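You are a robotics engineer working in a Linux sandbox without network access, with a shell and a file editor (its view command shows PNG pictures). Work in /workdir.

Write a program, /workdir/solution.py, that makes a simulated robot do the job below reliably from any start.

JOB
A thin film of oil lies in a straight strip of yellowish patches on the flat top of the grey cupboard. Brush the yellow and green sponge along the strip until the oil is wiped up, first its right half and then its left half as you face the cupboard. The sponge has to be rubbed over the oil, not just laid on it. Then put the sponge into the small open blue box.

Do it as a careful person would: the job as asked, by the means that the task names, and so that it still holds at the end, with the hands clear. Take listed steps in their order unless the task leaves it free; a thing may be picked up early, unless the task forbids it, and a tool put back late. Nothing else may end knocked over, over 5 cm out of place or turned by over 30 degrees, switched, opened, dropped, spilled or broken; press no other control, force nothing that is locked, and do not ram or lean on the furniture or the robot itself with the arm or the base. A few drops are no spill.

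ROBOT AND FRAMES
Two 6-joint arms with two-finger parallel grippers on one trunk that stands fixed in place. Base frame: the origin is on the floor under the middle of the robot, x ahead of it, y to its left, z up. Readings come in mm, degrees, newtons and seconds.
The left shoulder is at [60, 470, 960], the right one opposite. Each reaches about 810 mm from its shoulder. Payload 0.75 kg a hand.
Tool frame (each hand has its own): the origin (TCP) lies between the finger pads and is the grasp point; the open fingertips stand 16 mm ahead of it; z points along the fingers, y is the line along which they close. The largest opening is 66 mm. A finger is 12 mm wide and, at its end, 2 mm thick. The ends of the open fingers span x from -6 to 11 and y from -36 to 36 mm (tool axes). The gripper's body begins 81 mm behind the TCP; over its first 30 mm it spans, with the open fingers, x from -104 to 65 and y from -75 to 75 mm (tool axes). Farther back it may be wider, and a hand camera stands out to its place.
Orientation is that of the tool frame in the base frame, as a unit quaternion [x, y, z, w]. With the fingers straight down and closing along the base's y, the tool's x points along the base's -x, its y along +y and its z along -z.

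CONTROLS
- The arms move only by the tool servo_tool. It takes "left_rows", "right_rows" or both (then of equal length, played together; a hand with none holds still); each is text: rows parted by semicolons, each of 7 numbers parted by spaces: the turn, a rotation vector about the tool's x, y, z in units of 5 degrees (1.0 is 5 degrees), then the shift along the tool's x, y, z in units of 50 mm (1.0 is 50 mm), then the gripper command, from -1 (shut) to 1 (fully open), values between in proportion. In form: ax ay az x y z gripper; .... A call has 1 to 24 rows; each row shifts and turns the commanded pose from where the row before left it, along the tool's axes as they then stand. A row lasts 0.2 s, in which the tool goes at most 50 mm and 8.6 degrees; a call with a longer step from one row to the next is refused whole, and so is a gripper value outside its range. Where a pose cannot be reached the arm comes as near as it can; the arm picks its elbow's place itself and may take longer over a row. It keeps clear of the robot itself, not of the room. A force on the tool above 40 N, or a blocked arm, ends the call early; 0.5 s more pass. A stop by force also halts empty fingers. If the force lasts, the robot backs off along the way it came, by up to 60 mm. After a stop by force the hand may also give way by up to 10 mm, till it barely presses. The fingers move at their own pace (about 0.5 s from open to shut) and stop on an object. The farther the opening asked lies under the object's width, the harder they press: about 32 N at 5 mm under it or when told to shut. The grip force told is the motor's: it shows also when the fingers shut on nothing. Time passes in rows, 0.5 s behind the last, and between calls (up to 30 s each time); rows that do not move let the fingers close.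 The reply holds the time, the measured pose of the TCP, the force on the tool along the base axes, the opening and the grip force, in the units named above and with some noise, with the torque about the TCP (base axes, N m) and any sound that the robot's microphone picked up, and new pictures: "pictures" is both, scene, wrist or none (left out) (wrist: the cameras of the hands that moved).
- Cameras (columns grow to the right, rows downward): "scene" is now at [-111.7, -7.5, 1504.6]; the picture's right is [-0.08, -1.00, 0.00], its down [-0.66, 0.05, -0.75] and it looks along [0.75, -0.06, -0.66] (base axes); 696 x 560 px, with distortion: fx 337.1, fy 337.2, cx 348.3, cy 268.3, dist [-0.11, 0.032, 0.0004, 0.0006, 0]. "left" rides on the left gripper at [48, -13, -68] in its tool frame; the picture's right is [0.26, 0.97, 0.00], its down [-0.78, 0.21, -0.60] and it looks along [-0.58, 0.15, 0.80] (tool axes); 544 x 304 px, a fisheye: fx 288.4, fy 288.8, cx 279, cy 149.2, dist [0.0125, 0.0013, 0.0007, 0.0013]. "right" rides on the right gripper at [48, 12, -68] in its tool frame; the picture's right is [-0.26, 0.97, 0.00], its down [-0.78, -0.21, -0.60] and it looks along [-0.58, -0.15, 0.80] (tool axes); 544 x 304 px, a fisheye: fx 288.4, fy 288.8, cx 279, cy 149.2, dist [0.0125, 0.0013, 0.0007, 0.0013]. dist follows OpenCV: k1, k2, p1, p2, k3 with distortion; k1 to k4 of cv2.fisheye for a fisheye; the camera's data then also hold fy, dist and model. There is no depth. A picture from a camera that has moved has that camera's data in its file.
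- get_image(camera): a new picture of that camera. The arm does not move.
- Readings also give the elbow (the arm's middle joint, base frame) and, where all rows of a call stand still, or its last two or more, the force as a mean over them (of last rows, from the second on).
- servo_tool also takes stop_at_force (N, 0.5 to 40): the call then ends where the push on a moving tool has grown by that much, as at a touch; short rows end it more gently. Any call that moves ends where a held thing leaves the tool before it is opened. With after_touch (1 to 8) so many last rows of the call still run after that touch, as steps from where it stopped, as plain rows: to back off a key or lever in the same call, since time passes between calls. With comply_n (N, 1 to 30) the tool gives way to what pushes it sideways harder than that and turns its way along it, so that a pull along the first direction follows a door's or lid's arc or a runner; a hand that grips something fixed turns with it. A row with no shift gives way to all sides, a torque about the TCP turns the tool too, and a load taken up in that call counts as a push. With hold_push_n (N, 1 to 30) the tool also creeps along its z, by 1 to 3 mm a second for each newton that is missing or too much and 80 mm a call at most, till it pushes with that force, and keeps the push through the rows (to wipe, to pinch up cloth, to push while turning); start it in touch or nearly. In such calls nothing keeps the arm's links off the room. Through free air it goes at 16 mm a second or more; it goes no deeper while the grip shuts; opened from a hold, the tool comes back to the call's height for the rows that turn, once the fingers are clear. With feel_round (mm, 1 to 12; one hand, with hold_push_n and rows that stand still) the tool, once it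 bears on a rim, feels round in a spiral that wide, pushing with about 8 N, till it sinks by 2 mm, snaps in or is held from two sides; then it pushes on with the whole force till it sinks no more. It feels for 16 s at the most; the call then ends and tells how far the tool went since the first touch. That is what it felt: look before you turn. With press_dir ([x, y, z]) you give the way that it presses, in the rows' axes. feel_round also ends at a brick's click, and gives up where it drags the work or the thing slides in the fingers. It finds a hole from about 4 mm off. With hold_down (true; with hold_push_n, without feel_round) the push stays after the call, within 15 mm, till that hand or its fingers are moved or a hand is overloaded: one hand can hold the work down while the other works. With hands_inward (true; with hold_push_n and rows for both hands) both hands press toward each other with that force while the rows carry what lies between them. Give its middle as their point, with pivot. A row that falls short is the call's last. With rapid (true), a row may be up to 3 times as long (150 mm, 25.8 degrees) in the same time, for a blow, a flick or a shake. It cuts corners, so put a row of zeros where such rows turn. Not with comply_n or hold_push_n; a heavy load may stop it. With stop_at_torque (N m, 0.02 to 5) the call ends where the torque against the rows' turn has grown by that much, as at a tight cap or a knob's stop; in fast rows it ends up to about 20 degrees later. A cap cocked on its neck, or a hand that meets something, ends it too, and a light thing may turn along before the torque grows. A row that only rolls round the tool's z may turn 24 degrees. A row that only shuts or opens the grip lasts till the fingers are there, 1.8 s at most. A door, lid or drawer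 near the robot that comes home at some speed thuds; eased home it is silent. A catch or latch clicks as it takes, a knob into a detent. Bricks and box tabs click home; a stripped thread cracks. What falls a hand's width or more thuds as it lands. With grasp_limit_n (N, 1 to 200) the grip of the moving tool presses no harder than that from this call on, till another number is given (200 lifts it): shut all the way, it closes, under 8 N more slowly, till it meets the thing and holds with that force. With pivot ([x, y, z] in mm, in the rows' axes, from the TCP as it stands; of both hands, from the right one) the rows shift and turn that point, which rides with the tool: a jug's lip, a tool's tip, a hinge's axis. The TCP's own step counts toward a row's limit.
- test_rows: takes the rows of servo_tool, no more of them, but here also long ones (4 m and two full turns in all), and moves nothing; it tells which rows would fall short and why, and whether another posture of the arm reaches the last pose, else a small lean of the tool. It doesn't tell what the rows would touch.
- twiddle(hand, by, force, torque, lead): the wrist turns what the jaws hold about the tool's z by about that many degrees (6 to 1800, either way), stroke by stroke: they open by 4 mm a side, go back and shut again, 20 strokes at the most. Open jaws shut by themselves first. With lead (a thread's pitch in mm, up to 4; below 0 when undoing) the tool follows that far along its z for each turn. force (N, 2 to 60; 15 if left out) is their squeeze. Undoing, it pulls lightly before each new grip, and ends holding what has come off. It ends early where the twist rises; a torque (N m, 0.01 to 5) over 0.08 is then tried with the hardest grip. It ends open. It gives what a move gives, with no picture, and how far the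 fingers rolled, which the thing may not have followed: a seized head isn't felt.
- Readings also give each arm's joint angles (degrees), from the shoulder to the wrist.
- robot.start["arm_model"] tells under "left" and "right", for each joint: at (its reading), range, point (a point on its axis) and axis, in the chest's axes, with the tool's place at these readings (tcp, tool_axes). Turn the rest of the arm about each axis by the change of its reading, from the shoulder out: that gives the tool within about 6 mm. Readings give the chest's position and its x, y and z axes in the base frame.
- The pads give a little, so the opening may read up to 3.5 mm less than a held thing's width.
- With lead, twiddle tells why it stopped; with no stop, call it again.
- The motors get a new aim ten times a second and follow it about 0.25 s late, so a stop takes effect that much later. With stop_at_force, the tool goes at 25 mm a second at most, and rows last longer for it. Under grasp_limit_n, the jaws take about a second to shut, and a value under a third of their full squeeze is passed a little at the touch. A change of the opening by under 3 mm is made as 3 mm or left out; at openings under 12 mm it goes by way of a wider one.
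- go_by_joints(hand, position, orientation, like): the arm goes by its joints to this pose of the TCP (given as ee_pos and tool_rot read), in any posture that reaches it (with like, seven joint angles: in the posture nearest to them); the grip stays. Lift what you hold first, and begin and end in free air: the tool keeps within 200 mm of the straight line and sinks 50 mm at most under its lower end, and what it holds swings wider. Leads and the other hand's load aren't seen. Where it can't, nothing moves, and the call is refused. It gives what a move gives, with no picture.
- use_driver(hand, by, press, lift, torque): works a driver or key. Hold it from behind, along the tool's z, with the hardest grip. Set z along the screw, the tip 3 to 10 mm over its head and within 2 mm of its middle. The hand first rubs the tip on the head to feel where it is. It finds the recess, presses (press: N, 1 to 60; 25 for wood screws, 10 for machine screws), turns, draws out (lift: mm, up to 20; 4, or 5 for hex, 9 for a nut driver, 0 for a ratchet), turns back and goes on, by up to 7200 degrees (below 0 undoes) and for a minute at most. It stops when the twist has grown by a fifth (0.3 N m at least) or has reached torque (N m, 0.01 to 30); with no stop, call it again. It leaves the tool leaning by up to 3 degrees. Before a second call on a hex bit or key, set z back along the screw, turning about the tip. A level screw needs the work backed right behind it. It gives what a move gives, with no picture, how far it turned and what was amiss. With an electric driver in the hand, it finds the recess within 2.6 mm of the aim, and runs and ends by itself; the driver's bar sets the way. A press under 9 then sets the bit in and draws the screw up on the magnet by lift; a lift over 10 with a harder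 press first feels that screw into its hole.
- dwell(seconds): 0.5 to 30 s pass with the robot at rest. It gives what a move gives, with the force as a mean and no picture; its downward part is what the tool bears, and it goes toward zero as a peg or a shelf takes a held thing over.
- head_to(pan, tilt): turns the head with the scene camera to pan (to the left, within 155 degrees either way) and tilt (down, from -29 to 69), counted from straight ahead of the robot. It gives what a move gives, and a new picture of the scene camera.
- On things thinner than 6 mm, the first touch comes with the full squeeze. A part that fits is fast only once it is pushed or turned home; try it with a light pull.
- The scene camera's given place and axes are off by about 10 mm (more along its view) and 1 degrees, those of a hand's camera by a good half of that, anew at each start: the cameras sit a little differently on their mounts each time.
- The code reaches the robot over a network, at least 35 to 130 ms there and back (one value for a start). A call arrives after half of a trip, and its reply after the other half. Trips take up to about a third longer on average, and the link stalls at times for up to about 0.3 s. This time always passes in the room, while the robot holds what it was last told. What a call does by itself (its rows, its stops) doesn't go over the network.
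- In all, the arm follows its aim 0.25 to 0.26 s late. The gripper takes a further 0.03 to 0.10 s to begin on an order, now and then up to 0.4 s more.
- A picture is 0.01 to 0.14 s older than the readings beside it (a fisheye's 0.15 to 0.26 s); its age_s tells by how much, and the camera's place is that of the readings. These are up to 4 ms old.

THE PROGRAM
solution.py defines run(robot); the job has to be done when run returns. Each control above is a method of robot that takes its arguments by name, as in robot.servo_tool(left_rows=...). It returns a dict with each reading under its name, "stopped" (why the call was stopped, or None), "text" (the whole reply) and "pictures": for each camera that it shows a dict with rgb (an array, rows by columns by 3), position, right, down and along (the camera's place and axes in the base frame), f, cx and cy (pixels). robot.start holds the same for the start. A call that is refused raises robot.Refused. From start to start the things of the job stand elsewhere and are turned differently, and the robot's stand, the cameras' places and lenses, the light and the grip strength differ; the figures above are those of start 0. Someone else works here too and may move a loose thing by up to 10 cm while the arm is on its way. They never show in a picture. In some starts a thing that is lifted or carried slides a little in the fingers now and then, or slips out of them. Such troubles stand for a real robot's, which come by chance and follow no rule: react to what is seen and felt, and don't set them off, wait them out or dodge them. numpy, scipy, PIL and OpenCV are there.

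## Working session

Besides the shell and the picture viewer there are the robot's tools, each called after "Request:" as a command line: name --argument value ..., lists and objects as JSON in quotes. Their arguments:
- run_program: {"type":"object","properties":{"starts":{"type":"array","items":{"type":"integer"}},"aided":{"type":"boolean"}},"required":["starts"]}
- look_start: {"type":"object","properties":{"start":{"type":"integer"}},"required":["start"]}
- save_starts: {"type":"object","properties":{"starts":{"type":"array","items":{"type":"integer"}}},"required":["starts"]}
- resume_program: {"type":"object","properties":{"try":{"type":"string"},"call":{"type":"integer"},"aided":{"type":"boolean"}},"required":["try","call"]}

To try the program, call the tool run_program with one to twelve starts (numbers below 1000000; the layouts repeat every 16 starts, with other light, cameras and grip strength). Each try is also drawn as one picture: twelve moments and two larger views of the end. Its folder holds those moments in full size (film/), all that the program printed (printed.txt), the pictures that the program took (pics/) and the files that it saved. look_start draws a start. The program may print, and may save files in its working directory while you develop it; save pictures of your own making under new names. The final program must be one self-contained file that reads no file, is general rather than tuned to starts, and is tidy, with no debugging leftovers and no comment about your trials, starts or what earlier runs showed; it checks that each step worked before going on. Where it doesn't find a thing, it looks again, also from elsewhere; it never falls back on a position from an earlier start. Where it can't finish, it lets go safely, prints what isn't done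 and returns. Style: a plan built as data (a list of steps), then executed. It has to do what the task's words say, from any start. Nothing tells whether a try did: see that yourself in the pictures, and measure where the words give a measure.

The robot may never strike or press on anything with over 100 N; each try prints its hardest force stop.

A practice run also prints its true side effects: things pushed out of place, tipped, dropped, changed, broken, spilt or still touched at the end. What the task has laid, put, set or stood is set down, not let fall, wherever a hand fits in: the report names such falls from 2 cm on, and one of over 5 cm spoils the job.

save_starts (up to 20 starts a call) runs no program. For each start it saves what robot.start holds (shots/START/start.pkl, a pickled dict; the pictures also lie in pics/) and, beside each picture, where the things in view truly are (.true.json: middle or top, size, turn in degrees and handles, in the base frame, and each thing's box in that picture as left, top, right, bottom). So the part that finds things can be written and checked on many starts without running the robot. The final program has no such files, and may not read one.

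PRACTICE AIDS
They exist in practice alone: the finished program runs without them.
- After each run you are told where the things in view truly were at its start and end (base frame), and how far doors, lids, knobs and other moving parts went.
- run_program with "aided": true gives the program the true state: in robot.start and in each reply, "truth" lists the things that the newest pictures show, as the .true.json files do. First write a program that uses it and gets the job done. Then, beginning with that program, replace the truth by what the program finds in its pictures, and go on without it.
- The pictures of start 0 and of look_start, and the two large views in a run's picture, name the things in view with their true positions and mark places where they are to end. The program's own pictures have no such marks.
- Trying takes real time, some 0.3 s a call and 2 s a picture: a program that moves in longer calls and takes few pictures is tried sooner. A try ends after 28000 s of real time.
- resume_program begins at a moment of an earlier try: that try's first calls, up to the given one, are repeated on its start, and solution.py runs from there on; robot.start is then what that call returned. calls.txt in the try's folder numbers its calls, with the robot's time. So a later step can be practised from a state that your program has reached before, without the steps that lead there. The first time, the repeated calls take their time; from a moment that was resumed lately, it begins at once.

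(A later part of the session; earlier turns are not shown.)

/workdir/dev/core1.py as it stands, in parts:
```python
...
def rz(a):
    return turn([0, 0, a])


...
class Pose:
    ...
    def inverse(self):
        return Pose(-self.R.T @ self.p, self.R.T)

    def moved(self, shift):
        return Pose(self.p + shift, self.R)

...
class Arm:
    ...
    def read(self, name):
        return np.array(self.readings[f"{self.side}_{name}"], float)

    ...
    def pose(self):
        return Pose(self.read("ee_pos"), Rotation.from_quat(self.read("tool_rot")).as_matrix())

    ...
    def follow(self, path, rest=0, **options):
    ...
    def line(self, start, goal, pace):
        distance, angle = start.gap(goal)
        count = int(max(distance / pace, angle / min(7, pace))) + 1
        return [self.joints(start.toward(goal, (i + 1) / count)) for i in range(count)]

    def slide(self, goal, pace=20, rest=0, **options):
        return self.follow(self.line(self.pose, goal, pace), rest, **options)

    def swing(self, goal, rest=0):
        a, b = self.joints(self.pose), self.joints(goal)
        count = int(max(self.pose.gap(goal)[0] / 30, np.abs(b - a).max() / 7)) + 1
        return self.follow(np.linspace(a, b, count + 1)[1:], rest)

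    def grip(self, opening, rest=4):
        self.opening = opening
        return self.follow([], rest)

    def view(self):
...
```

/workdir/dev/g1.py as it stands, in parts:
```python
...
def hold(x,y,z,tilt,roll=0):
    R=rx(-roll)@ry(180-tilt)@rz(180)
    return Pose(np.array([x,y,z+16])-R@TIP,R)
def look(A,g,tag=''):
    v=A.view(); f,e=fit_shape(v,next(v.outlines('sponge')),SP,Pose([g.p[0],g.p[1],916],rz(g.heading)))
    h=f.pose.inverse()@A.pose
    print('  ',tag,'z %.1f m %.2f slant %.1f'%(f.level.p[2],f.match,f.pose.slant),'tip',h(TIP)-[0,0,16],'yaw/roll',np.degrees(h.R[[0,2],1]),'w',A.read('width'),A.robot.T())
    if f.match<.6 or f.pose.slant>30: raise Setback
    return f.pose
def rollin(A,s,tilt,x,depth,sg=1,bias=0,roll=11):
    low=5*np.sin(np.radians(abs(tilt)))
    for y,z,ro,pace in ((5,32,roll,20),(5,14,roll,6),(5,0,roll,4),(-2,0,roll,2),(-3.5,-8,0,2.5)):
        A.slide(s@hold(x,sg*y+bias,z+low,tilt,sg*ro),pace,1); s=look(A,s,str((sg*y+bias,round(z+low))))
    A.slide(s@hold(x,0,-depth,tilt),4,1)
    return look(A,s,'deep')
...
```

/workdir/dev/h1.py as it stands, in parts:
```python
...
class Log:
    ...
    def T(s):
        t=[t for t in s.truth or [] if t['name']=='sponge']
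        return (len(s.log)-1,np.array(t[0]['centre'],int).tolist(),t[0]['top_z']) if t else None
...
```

```bash
cd /workdir && ls -la . dev && cat dev/core1.py
```

```text
.:
total 48
drwxr-xr-x  7 agent agent  4096 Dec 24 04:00 .
drwxr-xr-x 22 root  root   4096 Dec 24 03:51 ..
drwxr-xr-x  2 agent agent  4096 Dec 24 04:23 dev
drwxr-xr-x  2 agent agent  4096 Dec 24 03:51 pics
drwxr-xr-x  8 agent agent  4096 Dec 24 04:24 runs
drwxr-xr-x 18 agent agent  4096 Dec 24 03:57 shots
-rw-r--r--  1 agent agent 16497 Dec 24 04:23 solution.py
drwxr-xr-x  3 agent agent  4096 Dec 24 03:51 start0

dev:
total 19752
drwxr-xr-x 2 agent agent    4096 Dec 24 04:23 .
drwxr-xr-x 7 agent agent    4096 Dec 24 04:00 ..
-rw-r--r-- 1 agent agent 1726492 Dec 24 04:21 a.png
-rw-r--r-- 1 agent agent 2498896 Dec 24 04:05 b.png
-rw-r--r-- 1 agent agent    1240 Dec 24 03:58 cam.py
-rw-r--r-- 1 agent agent   13644 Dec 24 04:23 core1.py
-rw-r--r-- 1 agent agent    1229 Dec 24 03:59 e1.py
-rw-r--r-- 1 agent agent     570 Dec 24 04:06 e2.py
-rw-r--r-- 1 agent agent     998 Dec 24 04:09 e3.py
-rw-r--r-- 1 agent agent     556 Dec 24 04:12 e4.py
-rw-r--r-- 1 agent agent    1107 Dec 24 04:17 e5.py
-rw-r--r-- 1 agent agent     926 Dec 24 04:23 e6.py
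-rw-r--r-- 1 agent agent    4264 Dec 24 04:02 fing.py
-rw-r--r-- 1 agent agent    1659 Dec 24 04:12 g0.py
-rw-r--r-- 1 agent agent    1054 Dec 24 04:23 g1.py
-rw-r--r-- 1 agent agent     873 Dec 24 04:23 h1.py
-rw-r--r-- 1 agent agent    3662 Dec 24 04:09 lib0.py
-rw-r--r-- 1 agent agent 3454032 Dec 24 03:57 m0.png
-rw-r--r-- 1 agent agent 3404302 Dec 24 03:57 m1.png
-rw-r--r-- 1 agent agent 3574023 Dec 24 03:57 m2.png
-rw-r--r-- 1 agent agent 3400529 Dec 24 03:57 m3.png
-rw-r--r-- 1 agent agent     487 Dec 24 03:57 montage.py
-rw-r--r-- 1 agent agent    1210 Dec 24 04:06 sheet.py
-rw-r--r-- 1 agent agent    1241 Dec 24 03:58 t1.py
-rw-r--r-- 1 agent agent     486 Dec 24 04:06 t2.py
-rw-r--r-- 1 agent agent     993 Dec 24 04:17 t3.py
-rw-r--r-- 1 agent agent    1019 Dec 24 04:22 t4.py
-rw-r--r-- 1 agent agent     919 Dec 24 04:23 t5.py
-rw-r--r-- 1 agent agent 2027532 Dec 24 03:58 tops.png
-rw-r--r-- 1 agent agent     949 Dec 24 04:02 v.py
-rw-r--r-- 1 agent agent    5691 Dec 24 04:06 vis0.py
from collections import namedtuple

import cv2
import numpy as np
from scipy.ndimage import map_coordinates
from scipy.optimize import least_squares
from scipy.spatial.transform import Rotation

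UP = np.array([0.0, 0.0, 1.0])
TIP = np.array([5.0, 0.0, 15.3])
FULL_OPENING = 66.0
FINGER_EDGES = [((14.95, 12.9, -10.0), (9.85, 2.0, 15.3), 20),
                ((9.8, 0.0, 15.3), (0.0, 0.0, 15.3), 12),
                ((0.0, 0.0, 15.3), (-13.9, 3.66, -25.0), 20)]


class Setback(Exception):
    pass


def turn(vector):
    return Rotation.from_rotvec(vector, degrees=True).as_matrix()


def rx(a):
    return turn([a, 0, 0])


def ry(a):
    return turn([0, a, 0])


def rz(a):
    return turn([0, 0, a])


def unit(v):
    return v / (np.linalg.norm(v, axis=-1, keepdims=True) + 1e-12)


class Pose:
    def __init__(self, p=(0, 0, 0), R=np.eye(3)):
        self.p, self.R = np.array(p, float), R

    def __matmul__(self, other):
        return Pose(self.p + self.R @ other.p, self.R @ other.R)

    def __call__(self, points):
        return np.asarray(points, float) @ self.R.T + self.p

    def inverse(self):
        return Pose(-self.R.T @ self.p, self.R.T)

    def moved(self, shift):
        return Pose(self.p + shift, self.R)

    def gap(self, other):
        return (np.linalg.norm(other.p - self.p),
                np.degrees(Rotation.from_matrix(self.R.T @ other.R).magnitude()))

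    def toward(self, other, share):
        swing = Rotation.from_matrix(self.R.T @ other.R).as_rotvec(degrees=True)
        return Pose(self.p + share * (other.p - self.p), self.R @ turn(share * swing))

    @property
    def heading(self):
        return np.degrees(np.arctan2(self.R[1, 0], self.R[0, 0]))

    @property
    def slant(self):
        return np.degrees(np.arccos(np.clip(self.R[2, 2], -1, 1)))


def block(size, radius, bevel):
    half = np.array(size) / 2
    a = np.radians(np.linspace(0, 90, 5))
    points = []
    for b in np.radians([0, 45, 90] if bevel else [0]):
        r = radius - bevel * (1 - np.cos(b))
        points.append(np.c_[half[0] - radius + r * np.cos(a), half[1] - radius + r * np.sin(a),
                            np.full(len(a), half[2] - bevel * (1 - np.sin(b)))])
    return np.vstack([np.vstack(points) * [x, y, z] for x in (-1, 1) for y in (-1, 1) for z in (-1, 1)])


def sample(image, uv):
    return map_coordinates(image, [uv[..., 1], uv[..., 0]], order=1, mode="nearest")


class View:
    def __init__(self, picture, pose=None, pivot=None):
        self.fisheye = picture.get("model") == "fisheye"
        self.K = np.array([[picture["f"], 0, picture["cx"]],
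                           [0, picture.get("fy", picture["f"]), picture["cy"]], [0, 0, 1.0]])
        self.dist = np.array(picture.get("dist", np.zeros(5)), float)
        axes = np.array([picture["right"], picture["down"], picture["along"]], float).T
        self.pose = pose or Pose(picture["position"], Rotation.from_matrix(axes).as_matrix())
        self.pivot = pivot
        rgb = cv2.GaussianBlur(np.asarray(picture["rgb"], np.float32), (0, 0), 0.9)
        some = rgb[::4, ::4].reshape(-1, 3)
        grey = some[(some.min(1) > 45) & (some.min(1) > 0.72 * some.max(1)) & (some.max(1) < 245)]
        if len(grey) > 100:
            rgb /= np.median(grey / grey.mean(1, keepdims=True), axis=0)
        self.rgb = rgb

    def lens(self, X):
        k = self.dist
        if self.fisheye:
            r = np.hypot(X[..., 0], X[..., 1]) + 1e-12
            t = np.arctan2(r, X[..., 2])
            scale = t * (1 + k[0] * t**2 + k[1] * t**4 + k[2] * t**6 + k[3] * t**8) / r
            x, y = X[..., 0] * scale, X[..., 1] * scale
        else:
            depth = np.maximum(X[..., 2], 1.0)
            a, b = X[..., 0] / depth, X[..., 1] / depth
            r = a * a + b * b
            scale = 1 + k[0] * r + k[1] * r**2 + k[4] * r**3
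            x = a * scale + 2 * k[2] * a * b + k[3] * (r + 2 * a * a)
            y = b * scale + k[2] * (r + 2 * b * b) + 2 * k[3] * a * b
        return np.stack([self.K[0, 0] * x + self.K[0, 2], self.K[1, 1] * y + self.K[1, 2]], -1)

    def project(self, points):
        return self.lens(self.pose.inverse()(points))

    def rays(self, uv):
        model = cv2.fisheye if self.fisheye else cv2
        xy = model.undistortPoints(np.array(uv, float).reshape(-1, 1, 2), self.K, self.dist)[:, 0]
        return unit(np.c_[xy, np.ones(len(xy))] @ self.pose.R.T)

    def on_level(self, uv, z):
        d = self.rays(uv)
        return self.pose.p + d * ((z - self.pose.p[2]) / np.minimum(d[:, 2:], -1e-3))

    def mask(self, colour):
        r, g, b = np.moveaxis(self.rgb, 2, 0)
        if colour == "blue":
            found = b - np.maximum(r, g) > 0.33 * (b + 12)
        else:
            found = (g - np.maximum(r, b) > 0.12 * (g + 12)) | ((g - b > 0.26 * (g + 12)) & (r < 1.3 * g))
        found = cv2.morphologyEx(found.astype(np.uint8), cv2.MORPH_CLOSE, np.ones((3, 3)))
        return cv2.morphologyEx(found, cv2.MORPH_OPEN, np.ones((3, 3)))

    def outlines(self, colour):
        contours, _ = cv2.findContours(self.mask(colour), cv2.RETR_EXTERNAL, cv2.CHAIN_APPROX_NONE)
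        limit = np.array(self.rgb.shape[1::-1]) - 4
        for contour in sorted(contours, key=cv2.contourArea, reverse=True)[:4]:
            uv = contour[:, 0].astype(float)
            across = unit(np.roll(uv, -3, 0) - np.roll(uv, 3, 0))[:, None, ::-1] * [-1, 1]
            probe = uv[:, None] + across * np.arange(-2, 2.6, 0.2)[:, None]
            contrast = sum((sample(c, probe + across) - sample(c, probe - across)) ** 2
                           for c in np.moveaxis(self.rgb, 2, 0))
            edge = probe[np.arange(len(uv)), contrast.argmax(1)][((uv > 3) & (uv < limit)).all(1)]
            if len(edge) >= 40:
                yield edge[::1 + len(edge) // 300]


Fit = namedtuple("Fit", "pose level match")


def fit_shape(view, edge, shape, guess, tilt_doubt=3.0, height_doubt=8.0):
    rays = view.rays(edge)
    ahead = unit(rays.mean(0))
    side = unit(np.cross(view.pose.R[:, 1], ahead))
    axes = np.c_[side, np.cross(ahead, side), ahead]

    def flat(X):
        X = X @ axes
        return X[:, :2] / np.maximum(X[:, 2:], 0.05 * np.linalg.norm(X, axis=1, keepdims=True)) * view.K[0, 0]

    seen = flat(rays)

    def poses(x):
        level = Pose(guess.p + x[:3], rz(x[3]) @ guess.R)
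        pivot = level.p if view.pivot is None else view.pivot
        error = turn([x[4], x[5], 0])
        return Pose(pivot - error @ pivot, error) @ level, level

    def outside(x):
        points = flat(poses(x)[0](shape) - view.pose.p)
        hull = points[cv2.convexHull(points.astype(np.float32), returnPoints=False)[:, 0]]
        normals = unit(np.roll(hull, -1, 0) - hull)[:, ::-1] * [1, -1]
        return (seen @ normals.T - (hull * normals).sum(1)).max(1)

    def cost(x, scale):
        d = outside(x)
        soft = np.sign(d) * scale * np.sqrt(np.log1p((d / scale) ** 2) * 100 / len(d))
        return np.r_[soft, x[2] / height_doubt * scale, x[4:] / tilt_doubt * scale]

    x = np.zeros(6)
    for scale in (4.0, 1.0):
        x = least_squares(cost, x, args=(scale,), max_nfev=30, ftol=1e-4, x_scale=5.0).x
    return Fit(*poses(x), np.mean(np.abs(outside(x)) < 1.5)), np.median(np.abs(outside(x)))


def seat_camera(view, mount, opening):
    points, along = [], []
    for a, b, count in FINGER_EDGES:
        a, b = np.array(a), np.array(b)
        points.append(a + (b - a) * np.linspace(0.1, 0.9, count)[:, None] + [0, opening / 2, 0])
        along.append(np.tile(unit(b - a), (count, 1)))
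    points = np.vstack(points + [p * [1, -1, 1] for p in points])
    along = np.vstack(along + [a * [-1, 1, -1] for a in along])

    def seated(x):
        return mount @ Pose(x[:3], turn(x[3:]))

    def drawn(x):
        to_camera = seated(x).inverse()
        uv = view.lens(to_camera(points))
        return uv, unit(view.lens(to_camera(points + 0.1 * along)) - uv)[:, ::-1] * [-1, 1]

    light = np.log(view.rgb.max(2) + 30)
    shifts = np.mgrid[-15:15.1:0.75, -15:15.1:0.75, -21:21.1:1.5].reshape(3, -1).T
    across = drawn(np.zeros(6))[1][::3]
    uv = view.lens(mount.inverse()(points[::3]) - shifts[:, None])
    score = np.tanh((sample(light, uv + 2.5 * across) - sample(light, uv - 2.5 * across)) / 0.2).mean(1)
    x = np.r_[shifts[score.argmax()], 0, 0, 0]
    for reach in (4, 3, 2):
        uv, across = drawn(x)
        step = across[:, None]
        probe = uv[:, None] + step * np.arange(-reach, reach, 0.1)[:, None]
        contrast = sum((sample(c, probe + step) - sample(c, probe - step)) ** 2 for c in np.moveaxis(view.rgb, 2, 0))
        edge = probe[np.arange(len(uv)), contrast.argmax(1)]
        result = least_squares(lambda x: np.r_[((drawn(x)[0] - edge) * across).sum(1), x / [12, 12, 15, 1, 1, 1]],
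                               x, loss="soft_l1", f_scale=0.5)
        x = result.x
    return seated(x), np.mean(np.abs(result.fun[:-6]) < 0.8)


class Arm:
    def __init__(self, robot, side, readings):
        self.robot, self.side, self.readings = robot, side, readings
        model = robot.start["arm_model"][side]
        points = np.array(model["point"], float)
        self.shoulder = points[1] + robot.start["chest position"]
        self.upper = np.linalg.norm(points[3] - points[1])
        self.fore = np.linalg.norm(points[5] - points[3])
        self.hand = np.linalg.norm(model["tcp"] - points[5])
        self.slack = np.array([0.12, 0.8, 0.3, 0.1, 0.2, 0.15])
        self.sense = np.zeros(6)
        self.opening = FULL_OPENING
        self.mount = self.pose.inverse() @ View(robot.start["pictures"][side]).pose
        self.given_mount, self.mount_match = self.mount, 0.0

    def read(self, name):
        return np.array(self.readings[f"{self.side}_{name}"], float)

    @property
    def pose(self):
        return Pose(self.read("ee_pos"), Rotation.from_quat(self.read("tool_rot")).as_matrix())

    def forward(self, q):
        base = rz(q[0])
        fore = base @ ry(q[1] + q[2])
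        R = fore @ rz(q[3]) @ ry(q[4]) @ rz(q[5])
        return Pose(self.shoulder + base @ ry(q[1])[:, 2] * self.upper + fore[:, 2] * self.fore + R[:, 2] * self.hand, R)

    def joints(self, pose):
        wrist = pose.p - pose.R[:, 2] * self.hand - self.shoulder
        a, b, d = self.upper, self.fore, np.linalg.norm(wrist)
        swing = np.degrees(np.arctan2(wrist[1], wrist[0]))
        bend, inner, rise = np.degrees(np.arccos(np.clip(
            [(d * d - a * a - b * b) / (2 * a * b), (d * d + a * a - b * b) / (2 * a * d), wrist[2] / d], -1, 1)))
        M = (rz(swing) @ ry(rise - inner + bend)).T @ pose.R
        hand = [np.arctan2(M[1, 2], M[0, 2]), np.arccos(np.clip(M[2, 2], -1, 1)), np.arctan2(M[2, 1], -M[2, 0])]
        return np.r_[swing, rise - inner, bend, np.degrees(hand)]

    def follow(self, path, rest=0, **options):
        q = self.joints(self.pose)
        aims = [self.forward(q + self.slack * self.sense)]
        for goal in path:
            self.sense = np.clip(self.sense + (goal - q) / 0.06, -1, 1)
            q = goal
            aim, last = self.forward(q + self.slack * self.sense), aims[-1]
            distance, angle = last.gap(aim)
            count = int(max(distance / 48, angle / 8.4)) + 1
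            aims += [last.toward(aim, (i + 1) / count) for i in range(count)]
        aims += aims[-1:] * rest
        rows = []
        for last, aim in zip(aims, aims[1:]):
            step = last.inverse() @ aim
            row = np.r_[Rotation.from_matrix(step.R).as_rotvec(degrees=True) / 5, step.p / 50,
                        2 * self.opening / FULL_OPENING - 1]
            rows.append(" ".join(f"{value:.5f}" for value in row))
        for i in range(0, len(rows), 24):
            reply = self.robot.servo_tool(**{f"{self.side}_rows": "; ".join(rows[i:i + 24])}, **options)
            self.readings.update(reply)
            if reply["stopped"]:
                self.sense = np.array([0, -0.5, 0, 0, 0, 0]) * -1
                return reply["stopped"]
        return None

    def line(self, start, goal, pace):
        distance, angle = start.gap(goal)
        count = int(max(distance / pace, angle / min(7, pace))) + 1
        return [self.joints(start.toward(goal, (i + 1) / count)) for i in range(count)]

    def slide(self, goal, pace=20, rest=0, **options):
        return self.follow(self.line(self.pose, goal, pace), rest, **options)

    def swing(self, goal, rest=0):
        a, b = self.joints(self.pose), self.joints(goal)
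        count = int(max(self.pose.gap(goal)[0] / 30, np.abs(b - a).max() / 7)) + 1
        return self.follow(np.linspace(a, b, count + 1)[1:], rest)

    def grip(self, opening, rest=4):
        self.opening = opening
        return self.follow([], rest)

    def view(self):
        picture = self.robot.get_image(camera=self.side)["pictures"][self.side]
        if self.mount_match < 0.95 and self.read("width") > 64:
            mount, match = seat_camera(View(picture), self.given_mount, float(self.read("width")))
            print('seat', self.side, mount.p, match)
            if match > self.mount_match:
                self.mount, self.mount_match = mount, match
        return View(picture, self.pose @ self.mount, self.pose.p)

    def gauge_friction(self):
        q = self.joints(self.pose)
        wiggle = np.array([2, -4, -2.5, 2.5, 3, 3])
        self.follow([q + wiggle], 1)
        out = self.joints(self.pose)
        self.follow([q], 1)
        back = self.joints(self.pose)
        self.slack = np.clip(self.slack + (back - q) * np.sign(wiggle) / 2, 0, 2)
        print('slack', self.slack.round(2).tolist())
```

```bash
cd /workdir && cat dev/h1.py dev/g1.py dev/e6.py dev/sheet.py dev/cam.py dev/t1.py
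```

```text
import pickle, time
np.set_printoptions(precision=1,suppress=True,linewidth=200)
class Log:
    def __init__(s,robot):
        s.r=robot; s.log=[('start',{},robot.start)]; s.start=robot.start; s.Refused=robot.Refused; s.truth=robot.start.get('truth')
    def __getattr__(s,n):
        def f(**k):
            o=getattr(s.r,n)(**k); s.log.append((n,k,o))
            if o.get('truth') and any(t['name']=='sponge' for t in o['truth']): s.truth=o['truth']
            if o.get('stopped'): print('   STOP',len(s.log)-1,o['stopped'][:110])
            return o
        return f
    def save(s): pickle.dump(s.log,open('log.pkl','wb'))
    def T(s):
        t=[t for t in s.truth or [] if t['name']=='sponge']
        return (len(s.log)-1,np.array(t[0]['centre'],int).tolist(),t[0]['top_z']) if t else None
def run(robot):
    r=Log(robot)
    try: exp(r)
    finally: r.save()
SP=block((94,64,31),7.4,1.5)
def hold(x,y,z,tilt,roll=0):
    R=rx(-roll)@ry(180-tilt)@rz(180)
    return Pose(np.array([x,y,z+16])-R@TIP,R)
def look(A,g,tag=''):
    v=A.view(); f,e=fit_shape(v,next(v.outlines('sponge')),SP,Pose([g.p[0],g.p[1],916],rz(g.heading)))
    h=f.pose.inverse()@A.pose
    print('  ',tag,'z %.1f m %.2f slant %.1f'%(f.level.p[2],f.match,f.pose.slant),'tip',h(TIP)-[0,0,16],'yaw/roll',np.degrees(h.R[[0,2],1]),'w',A.read('width'),A.robot.T())
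    if f.match<.6 or f.pose.slant>30: raise Setback
    return f.pose
def rollin(A,s,tilt,x,depth,sg=1,bias=0,roll=11):
    low=5*np.sin(np.radians(abs(tilt)))
    for y,z,ro,pace in ((5,32,roll,20),(5,14,roll,6),(5,0,roll,4),(-2,0,roll,2),(-3.5,-8,0,2.5)):
        A.slide(s@hold(x,sg*y+bias,z+low,tilt,sg*ro),pace,1); s=look(A,s,str((sg*y+bias,round(z+low))))
    A.slide(s@hold(x,0,-depth,tilt),4,1)
    return look(A,s,'deep')
def full(A):
    for i in range(6):
        A.grip(66)
        if A.read('width')>=65.95: break
        print('    reopen',A.read('width')); A.grip(61,2)
def exp(r):
    rd=dict(r.start); A=Arm(r,'right',rd)
    s=Pose(r.T()[1],rz(101))
    for k,(tilt,x,depth,sg,bias,lift) in enumerate(((35,8,19,1,0,0),(20,4,19,-1,0,10),(20,4,14,-1,1.5,0),(10,-28,14,1,1.5,0),(10,-28,14,1,-1.5,10),(0,-28,19,-1,0,0),(35,8,19,-1,0,10),(35,8,14,1,0,0))):
        print('=====',tilt,x,depth,sg,bias,lift)
        A.swing(s@hold(0,0,70,max(tilt,25)),1)
        if k==0: A.gauge_friction(); A.gauge_friction()
        s=look(A,s)
        s=rollin(A,s,tilt,x,depth,sg,bias)
        A.grip(40); A.grip(40,1); f0=A.read('grasp_force')
        p=A.pose; A.slide(p.moved([0,0,25]),8); print('   force',f0,A.read('grasp_force')); A.slide(p.moved([0,0,lift]),8)
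        full(A); s=look(A,s,'open')
        for i in range(2):
            A.slide(A.pose.moved([0,0,12]),4,1); s=look(A,s,'up')
        for i in range(3):
            if r.T()[2]<934: break
            A.grip(58); full(A); s=look(A,s,'again')
import pickle,sys,numpy as np,cv2,glob
from PIL import Image
d=sorted(glob.glob('runs/%03d_*'%int(sys.argv[1])))[0]; cam=sys.argv[2]
L=pickle.load(open(d+'/log.pkl','rb'))
sel=[int(a) for a in sys.argv[3].split(',')] if len(sys.argv)>3 and ',' in sys.argv[3] else range(*(map(int,sys.argv[3].split(':')) if len(sys.argv)>3 else (1,len(L))))
ims=[]
for i in sel:
    if i>=len(L): break
    for k,p in (L[i][2].get('pictures') or {}).items():
        if cam=='all' or k==cam or (cam=='hand' and k!='scene'):
            im=p['rgb'].copy()
            if k=='scene':
                sys.path.insert(0,'dev'); from cam import proj
                c=proj(p,[[470,40,940]])[0].astype(int); w=int(p['f']*.5); h=w*304//544
                im=cv2.getRectSubPix(im,(2*w,2*h),(float(c[0]),float(c[1]))); im=cv2.resize((255*(im/255.)**.7).astype(np.uint8),(544,304),interpolation=cv2.INTER_CUBIC)
            cv2.putText(im,f'{i} {k}',(5,20),0,.7,(255,255,0),2); ims.append(im)
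n=3 if len(ims)<=9 else 4
while len(ims)%n: ims.append(ims[0]*0)
im=np.vstack([np.hstack(ims[i:i+n]) for i in range(0,len(ims),n)])
if n==4: im=cv2.resize(im,None,fx=.7,fy=.7,interpolation=cv2.INTER_AREA)
Image.fromarray(im).save('dev/a.png')
import numpy as np, cv2
def K(p): return np.array([[p['f'],0,p['cx']],[0,p.get('fy',p['f']),p['cy']],[0,0,1.]])
def Rc(p): return np.array([p['right'],p['down'],p['along']],float).T
def rays(p,uv):
    uv=np.asarray(uv,float).reshape(-1,1,2)
    if p['model']=='fisheye': n=cv2.fisheye.undistortPoints(uv,K(p),np.array(p['dist'],float))
    else: n=cv2.undistortPointsIter(uv,K(p),np.array(p['dist'],float),None,None,(3,30,1e-8))
    n=np.c_[n.reshape(-1,2),np.ones(len(uv))]
    return n@Rc(p).T
def onz(p,uv,z):
    d=rays(p,uv); o=np.array(p['position'],float)
    return o+d*((z-o[2])/d[:,2])[:,None]
def proj(p,X):
    X=(np.asarray(X,float).reshape(-1,3)-p['position'])@Rc(p)
    if p['model']=='fisheye': u,_=cv2.fisheye.projectPoints(X.reshape(-1,1,3),np.zeros(3),np.zeros(3),K(p),np.array(p['dist'],float))
    else: u,_=cv2.projectPoints(X,np.zeros(3),np.zeros(3),K(p),np.array(p['dist'],float))
    return u.reshape(-1,2)
def top(p,z,x0=250,x1=750,y0=-400,y1=500,s=2):
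    xs=np.arange(x1,x0,-s); ys=np.arange(y1,y0,-s)
    X,Y=np.meshgrid(xs,ys,indexing='ij')
    u=proj(p,np.c_[X.ravel(),Y.ravel(),np.full(X.size,z)]).reshape(*X.shape,2).astype(np.float32)
    return cv2.remap(p['rgb'],u[...,0],u[...,1],cv2.INTER_LINEAR),X,Y
import pickle,json,numpy as np,sys
sys.path.insert(0,'dev')
from cam import *
from PIL import Image
ims=[]
for i in range(16):
    s=pickle.load(open(f'shots/{i}/start.pkl','rb')); p=s['pictures']['scene']
    t=json.load(open(f'shots/{i}/pics/000_scene.true.json'))['things']
    im,X,Y=top(p,900)
    f=cv2.GaussianBlur(im.astype(np.float32),(0,0),1.5)+5
    yel=np.log((f[...,0]+f[...,1])/2/f[...,2]); yel-=np.median(yel[60:180,120:330])
    m=((yel>0.12)&(yel<0.6)).astype(np.uint8)
    n,l,st,c=cv2.connectedComponentsWithStats(m)
    pts=[(round(X[l==k].mean()),round(Y[l==k].mean()),int(st[k,4]*4),round(float(yel[l==k].max()),2)) for k in range(1,n) if 80<st[k,4]<1500 and -100<Y[l==k].mean()<250 and 330<X[l==k].mean()<620]
    g=p['rgb'].astype(float)+5; gm=((g[...,1]/g[...,0]>1.3)&(g[...,1]/g[...,2]>1.25)&(g[...,1]>30)).astype(np.uint8)
    n,l,st,c=cv2.connectedComponentsWithStats(gm); k=1+np.argmax(st[1:,4])
    print(i,p['f'],s['pictures']['left']['f'],s['pictures']['right']['f'],sorted(pts,key=lambda a:a[1]),'sponge err',(onz(p,c[k],930)[0]-t[0]['centre'])[:2].round())
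    ims.append(np.clip(im*1.5,0,255).astype(np.uint8))
Image.fromarray(np.vstack([np.hstack(ims[i*4:i*4+4]) for i in range(4)])).save('dev/tops.png')
```

View /workdir/start0/pics/000_scene.png

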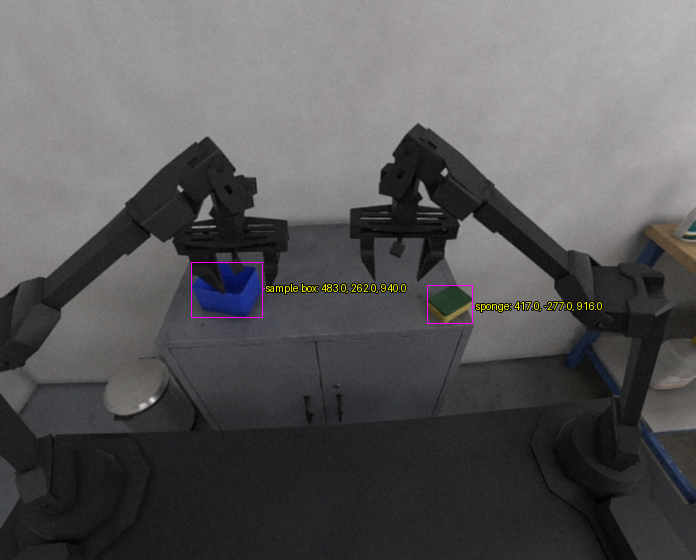

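```bash
cd /workdir && cat > dev/t6.py <<'EOF'
import pickle,json,numpy as np,sys
sys.path.insert(0,'dev')
for i in range(16):
    t=json.load(open(f'shots/{i}/pics/000_scene.true.json'))['things']
    print(i,[(x['name'],x.get('centre'),x.get('turn') or x.get('turn_deg') or x.get('yaw')) for x in t])
print(json.dumps(t))
EOF
python3 dev/t6.py; python3 dev/t1.py; ls runs; ls runs/007*; tail -30 runs/007*/printed.txt
```

```text
0 [('sponge', [417.0, -277.0, 916.0], None), ('sample box', [483.0, 262.0, 940.0], -15.0)]
1 [('sponge', [470.0, -263.0, 916.0], None), ('sample box', [471.0, 248.0, 940.0], -143.0)]
2 [('sponge', [396.0, -178.0, 916.0], None), ('sample box', [406.0, 317.0, 940.0], -85.0)]
3 [('sponge', [411.0, -145.0, 916.0], None), ('sample box', [442.0, 306.0, 940.0], -118.0)]
4 [('sponge', [408.0, -291.0, 916.0], None), ('sample box', [428.0, 302.0, 940.0], 79.0)]
5 [('sponge', [370.0, -142.0, 916.0], None), ('sample box', [470.0, 331.0, 940.0], -88.0)]
6 [('sponge', [509.0, -274.0, 916.0], None), ('sample box', [496.0, 347.0, 940.0], -99.0)]
7 [('sponge', [495.0, -297.0, 916.0], None), ('sample box', [580.0, 324.0, 940.0], 136.0)]
8 [('sponge', [396.0, -167.0, 916.0], None), ('sample box', [583.0, 242.0, 940.0], 118.0)]
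9 [('sponge', [422.0, -240.0, 916.0], None), ('sample box', [408.0, 276.0, 940.0], -97.0)]
10 [('sponge', [535.0, -201.0, 916.0], None), ('sample box', [619.0, 274.0, 940.0], -137.0)]
11 [('sponge', [523.0, -118.0, 916.0], None), ('sample box', [641.0, 233.0, 940.0], 91.0)]
12 [('sponge', [402.0, -245.0, 916.0], None), ('sample box', [499.0, 415.0, 940.0], -104.0)]
13 [('sponge', [506.0, -90.0, 916.0], None), ('sample box', [598.0, 317.0, 940.0], -24.0)]
14 [('sponge', [495.0, -190.0, 916.0], None), ('sample box', [486.0, 256.0, 940.0], -79.0)]
15 [('sponge', [429.0, -191.0, 916.0], None), ('sample box', [589.0, 285.0, 940.0], -18.0)]
[{"name": "sponge", "centre": [429.0, -191.0, 916.0], "corners": [[388.0, -226.0, 903.0], [446.0, -242.0, 903.0], [470.0, -156.0, 929.0], [412.0, -140.0, 903.0]], "top_z": 932.0, "box": [463, 303, 519, 348]}, {"name": "sample box", "centre": [589.0, 285.0, 940.0], "size": [100.0, 130.0, 80.0], "yaw": -18.0, "tilt": 0, "foot_top_z": [900.0, 980.0], "box": [231, 222, 304, 280]}]
0 337.1 288.4 288.4 [(507, -39, 752, 0.17), (509, 10, 780, 0.19), (507, 58, 732, 0.19), (509, 107, 516, 0.18)] sponge err [ -6. -11.]
1 347.0 288.4 288.4 [(422, -67, 880, 0.19), (423, -16, 880, 0.19), (420, 35, 872, 0.18), (420, 86, 704, 0.18)] sponge err [13. -1.]
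2 331.9 288.4 288.4 [(450, -9, 708, 0.17), (451, 40, 720, 0.17), (448, 90, 716, 0.17), (447, 140, 580, 0.17)] sponge err [-8. 11.]
3 317.3 288.4 288.4 [(456, -20, 728, 0.18), (457, 28, 748, 0.18), (454, 77, 724, 0.17), (454, 126, 568, 0.17)] sponge err [-5.  4.]
4 357.8 288.4 288.4 [(445, -18, 784, 0.19), (446, 32, 796, 0.18), (443, 82, 784, 0.18), (445, 132, 644, 0.17)] sponge err [-18.   4.]
5 392.5 288.4 288.4 [(484, -31, 872, 0.18), (486, 19, 884, 0.18), (484, 70, 896, 0.19), (484, 120, 768, 0.19)] sponge err [ 19. -11.]
6 416.5 288.4 288.4 [(478, -22, 876, 0.18), (479, 28, 868, 0.18), (476, 79, 896, 0.18), (477, 131, 776, 0.18)] sponge err [ 15. -10.]
7 378.0 288.4 288.4 [(464, -13, 820, 0.18), (465, 36, 820, 0.18), (462, 86, 856, 0.18), (462, 137, 720, 0.19)] sponge err [5. 8.]
8 307.7 288.4 288.4 [(458, -76, 704, 0.18), (461, -29, 764, 0.18), (457, 19, 756, 0.18), (459, 69, 632, 0.18)] sponge err [-2. -1.]
9 379.8 288.4 288.4 [(518, -87, 804, 0.18), (520, -37, 828, 0.18), (518, 13, 808, 0.18), (519, 63, 688, 0.17)] sponge err [  3. -15.]
10 370.1 288.4 288.4 [(429, -71, 800, 0.18), (432, -21, 808, 0.18), (430, 29, 812, 0.17), (431, 80, 680, 0.17)] sponge err [-35.   1.]
11 376.5 288.4 288.4 [(504, -25, 732, 0.18), (506, 24, 768, 0.18), (502, 72, 744, 0.17), (503, 123, 572, 0.16)] sponge err [-10.  -1.]
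12 321.1 288.4 288.4 [(426, 42, 808, 0.18), (428, 92, 848, 0.19), (425, 143, 872, 0.18), (427, 195, 784, 0.18)] sponge err [12. 11.]
13 355.6 288.4 288.4 [(465, 46, 776, 0.19), (465, 95, 808, 0.19), (462, 145, 760, 0.17), (462, 196, 644, 0.18)] sponge err [ 3. 17.]
14 306.8 288.4 288.4 [(455, -13, 764, 0.18), (456, 36, 780, 0.19), (453, 86, 740, 0.18), (454, 136, 488, 0.16)] sponge err [-7. 10.]
15 405.0 288.4 288.4 [(469, -66, 896, 0.19), (470, -16, 892, 0.19), (466, 35, 916, 0.19), (466, 86, 804, 0.19)] sponge err [9. 1.]
002_start0
003_start0
004_start0
005_start2
006_start2
007_start2
calls.txt
film
film.png
log.pkl
pics
printed.txt
solution.py
   deep z 917.5 m 0.95 slant 2.6 tip [-29.1   0.1 -13. ] yaw/roll [0.3 1.4] w 66.1 (146, [405, -156, 916], 932.0)
   force 3.9 4.3
   open z 917.9 m 0.99 slant 3.0 tip [-28.8   0.2  -4.9] yaw/roll [0.1 2.3] w 66.1 (152, [409, -158, 916], 932.0)
   up z 917.7 m 1.00 slant 3.0 tip [-29.6   1.1  -0.7] yaw/roll [0.7 1.7] w 66.1 (154, [409, -158, 916], 932.0)
   up z 917.9 m 1.00 slant 3.2 tip [-28.9   1.   12.2] yaw/roll [0.3 1.3] w 66.1 (156, [409, -158, 916], 932.0)
===== 35 8 19 -1 0 10
    z 913.8 m 1.00 slant 2.8 tip [ 2.3 -0.3 79.1] yaw/roll [ 0.4 -0.1] w 66.1 (158, [409, -158, 916], 932.0)
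   (-5, 35) z 913.6 m 0.95 slant 2.8 tip [ 9.7 -7.6 36.8] yaw/roll [ -0.2 -11.5] w 66.1 (160, [409, -158, 916], 932.0)
   (-5, 17) z 913.9 m 0.95 slant 2.7 tip [ 6.8 -7.3 18.9] yaw/roll [ -0.1 -10.7] w 66.1 (162, [409, -158, 916], 932.0)
   (-5, 3) z 914.0 m 0.93 slant 2.6 tip [ 6.  -5.2  2.6] yaw/roll [ -0.5 -10.6] w 66.1 (164, [409, -158, 916], 932.0)
   (2, 3) z 913.1 m 0.94 slant 1.8 tip [ 8.7  0.5 -2.1] yaw/roll [-0.7 -9.1] w 66.1 (166, [407, -159, 916], 932.0)
   (3.5, -5) z 914.3 m 0.93 slant 3.1 tip [ 8.   0.7 -6. ] yaw/roll [-1.1 -2.8] w 66.1 (168, [405, -160, 916], 932.0)
   deep z 914.8 m 0.89 slant 3.0 tip [  5.2   0.5 -19.7] yaw/roll [0.6 0.5] w 66.1 (170, [404, -160, 916], 932.0)
   STOP 173 stopped in row 4 (right hand): the held thing left the tool; the commanded pose is now the measured one
   force 7.8 5.8
   open z 914.9 m 0.92 slant 3.4 tip [ 3.7  0.9 -7.4] yaw/roll [0.9 0.6] w 66.1 (176, [404, -155, 916], 932.0)
   up z 914.8 m 0.97 slant 3.1 tip [ 1.7  0.6 -2.8] yaw/roll [2.9 0.4] w 66.1 (178, [403, -156, 916], 932.0)
   up z 914.2 m 0.98 slant 2.7 tip [1.5 2.3 9.6] yaw/roll [3.2 0.6] w 66.1 (180, [403, -156, 916], 932.0)
===== 35 8 14 1 0 0
    z 913.6 m 1.00 slant 2.8 tip [ 0.2  1.6 69.3] yaw/roll [0.  0.4] w 66.1 (182, [403, -156, 916], 932.0)
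   (5, 35) z 913.8 m 1.00 slant 3.0 tip [ 8.3  3.8 40.5] yaw/roll [-0.5 10.5] w 66.1 (184, [403, -156, 916], 932.0)
   (5, 17) z 914.2 m 1.00 slant 2.8 tip [ 7.2  2.9 21.4] yaw/roll [-0.2 11.7] w 66.1 (186, [403, -156, 916], 932.0)
   (5, 3) z 914.2 m 0.96 slant 3.1 tip [7.9 4.8 2.5] yaw/roll [-0.1 10.3] w 66.1 (188, [403, -156, 916], 932.0)
   (-2, 3) z 915.0 m 0.94 slant 3.5 tip [ 2.9  0.8 -2.1] yaw/roll [ 0.3 11. ] w 66.1 (190, [403, -156, 916], 932.0)
   (-3.5, -5) z 914.7 m 0.94 slant 2.9 tip [ 7.2 -0.5 -5.4] yaw/roll [3.9 0.6] w 66.1 (192, [406, -153, 916], 932.0)
   deep z 914.3 m 0.86 slant 3.1 tip [ 10.1  -0.4 -10.6] yaw/roll [ 2.8 -1. ] w 66.1 (194, [407, -152, 916], 932.0)
   force 4.5 4.4
   open z 913.9 m 0.99 slant 2.7 tip [6.7 0.1 1.4] yaw/roll [ 2.7 -0.2] w 66.1 (200, [408, -144, 916], 932.0)
   up z 914.5 m 0.99 slant 3.0 tip [3.8 0.7 3.8] yaw/roll [ 3.1 -1. ] w 66.1 (202, [408, -144, 916], 932.0)
   up z 914.0 m 1.00 slant 2.7 tip [ 4.4  0.4 15.8] yaw/roll [ 3.3 -0.9] w 66.1 (204, [408, -144, 916], 932.0)
```

View /workdir/dev/tops.png

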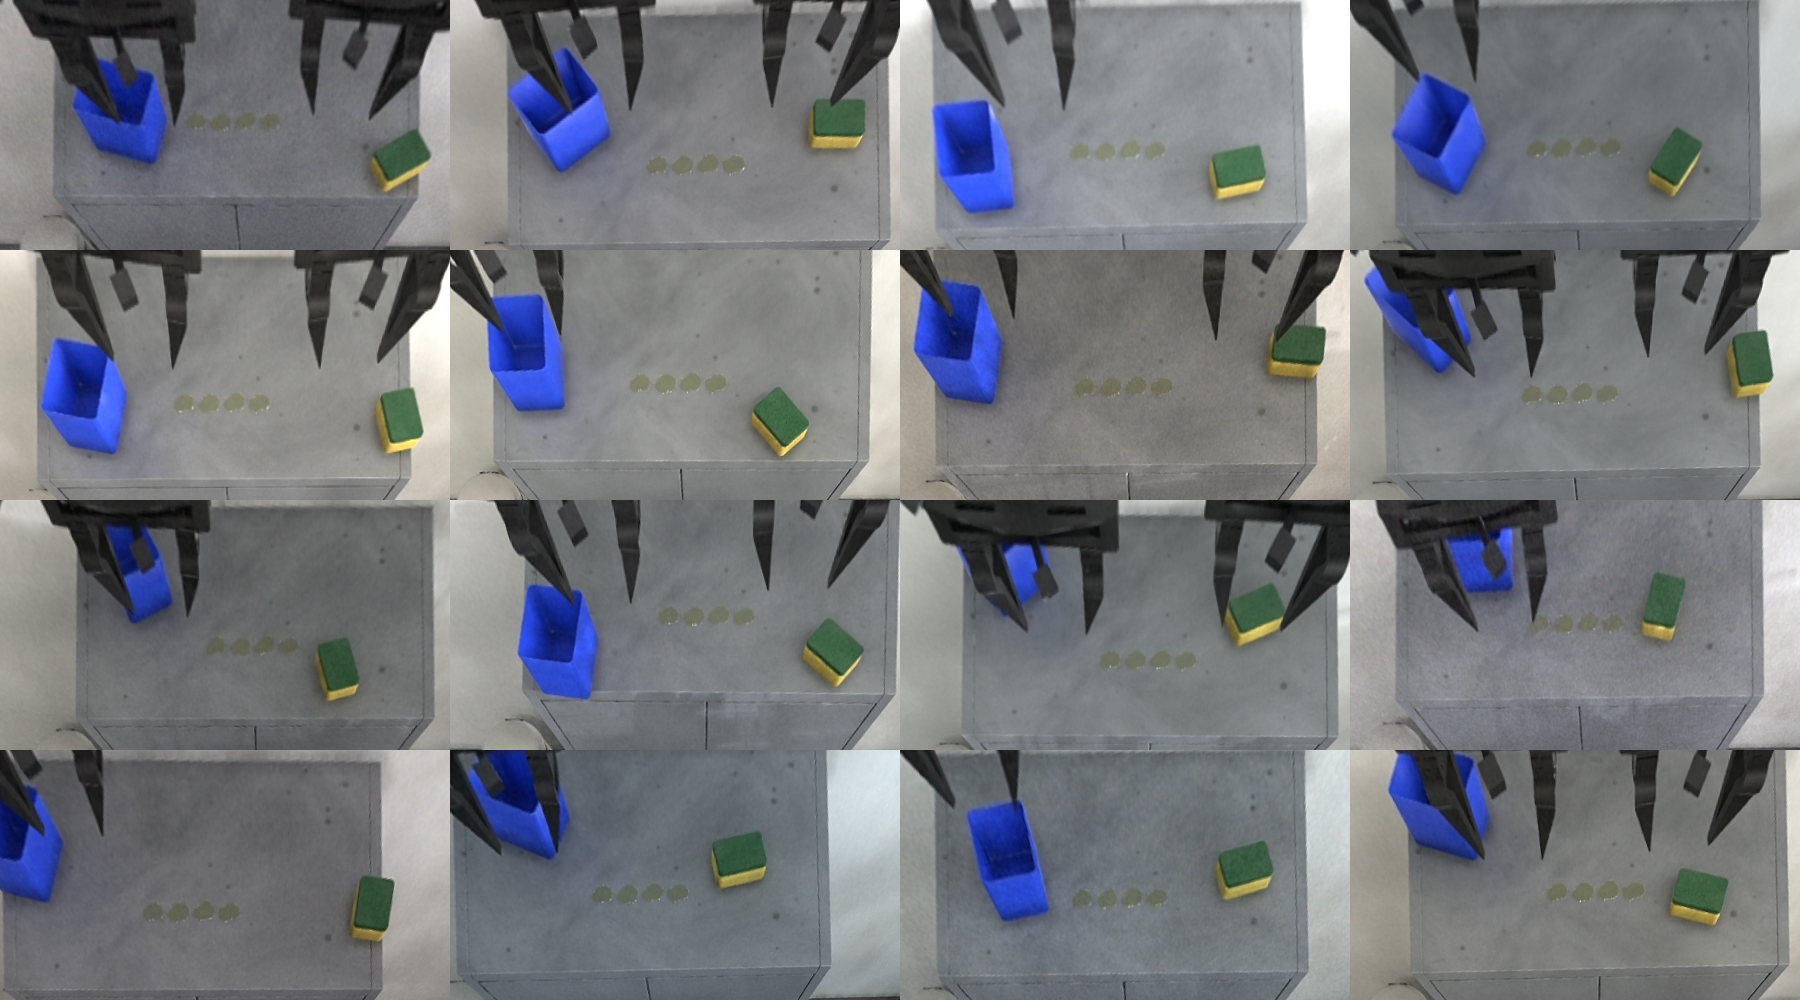

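```bash
cd /workdir && cat > dev/e7.py <<'EOF'
def exp(r):
    rd=dict(r.start); A=Arm(r,'right',rd)
    s=Pose(r.T()[1],rz(101))
    A.swing(s@hold(0,0,70,35),1)
    s=look(A,s)
    s=rollin(A,s,35,8,21,1,0)
    H=s.inverse()@A.pose
    A.grip(32); A.grip(32,1); print('force',A.read('grasp_force'),A.read('width'))
    p=A.pose; z0=p.p[2]; print('z0',z0)
    A.view()
    for i in range(2):
        if not A.slide(p.moved([0,0,30]),8,1): break
    A.view()
    def at(y,dz):
        P=Pose([457,y,916],rz(90))@hold(8,0,-21,35); P.p[2]=z0+dz; return P
    A.slide(at(-97,30),15,1); A.view(); r.get_image(camera='scene')
    for dz in (0,-4,-8,-12):
        A.slide(at(-97,10),8,2); print('above',A.pose.p,A.read('contact_force'))
        for d in range(6,dz-1,-2):
            A.slide(at(-97,d),3,2); print('  d',d,A.pose.p[2]-z0,A.read('contact_force'),A.read('grasp_force'))
        A.view()
        A.follow(A.line(at(-97,dz),at(6,dz),10),2); print('end',dz,A.pose.p,A.read('contact_force'),A.read('grasp_force'))
        A.view(); print(r.T())
        A.slide(at(6,25),8); A.slide(at(-97,30),15,1); A.view(); r.get_image(camera='scene')
EOF
cat dev/core1.py dev/h1.py dev/g1.py dev/e7.py > solution.py
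```

```text
(no output)
```

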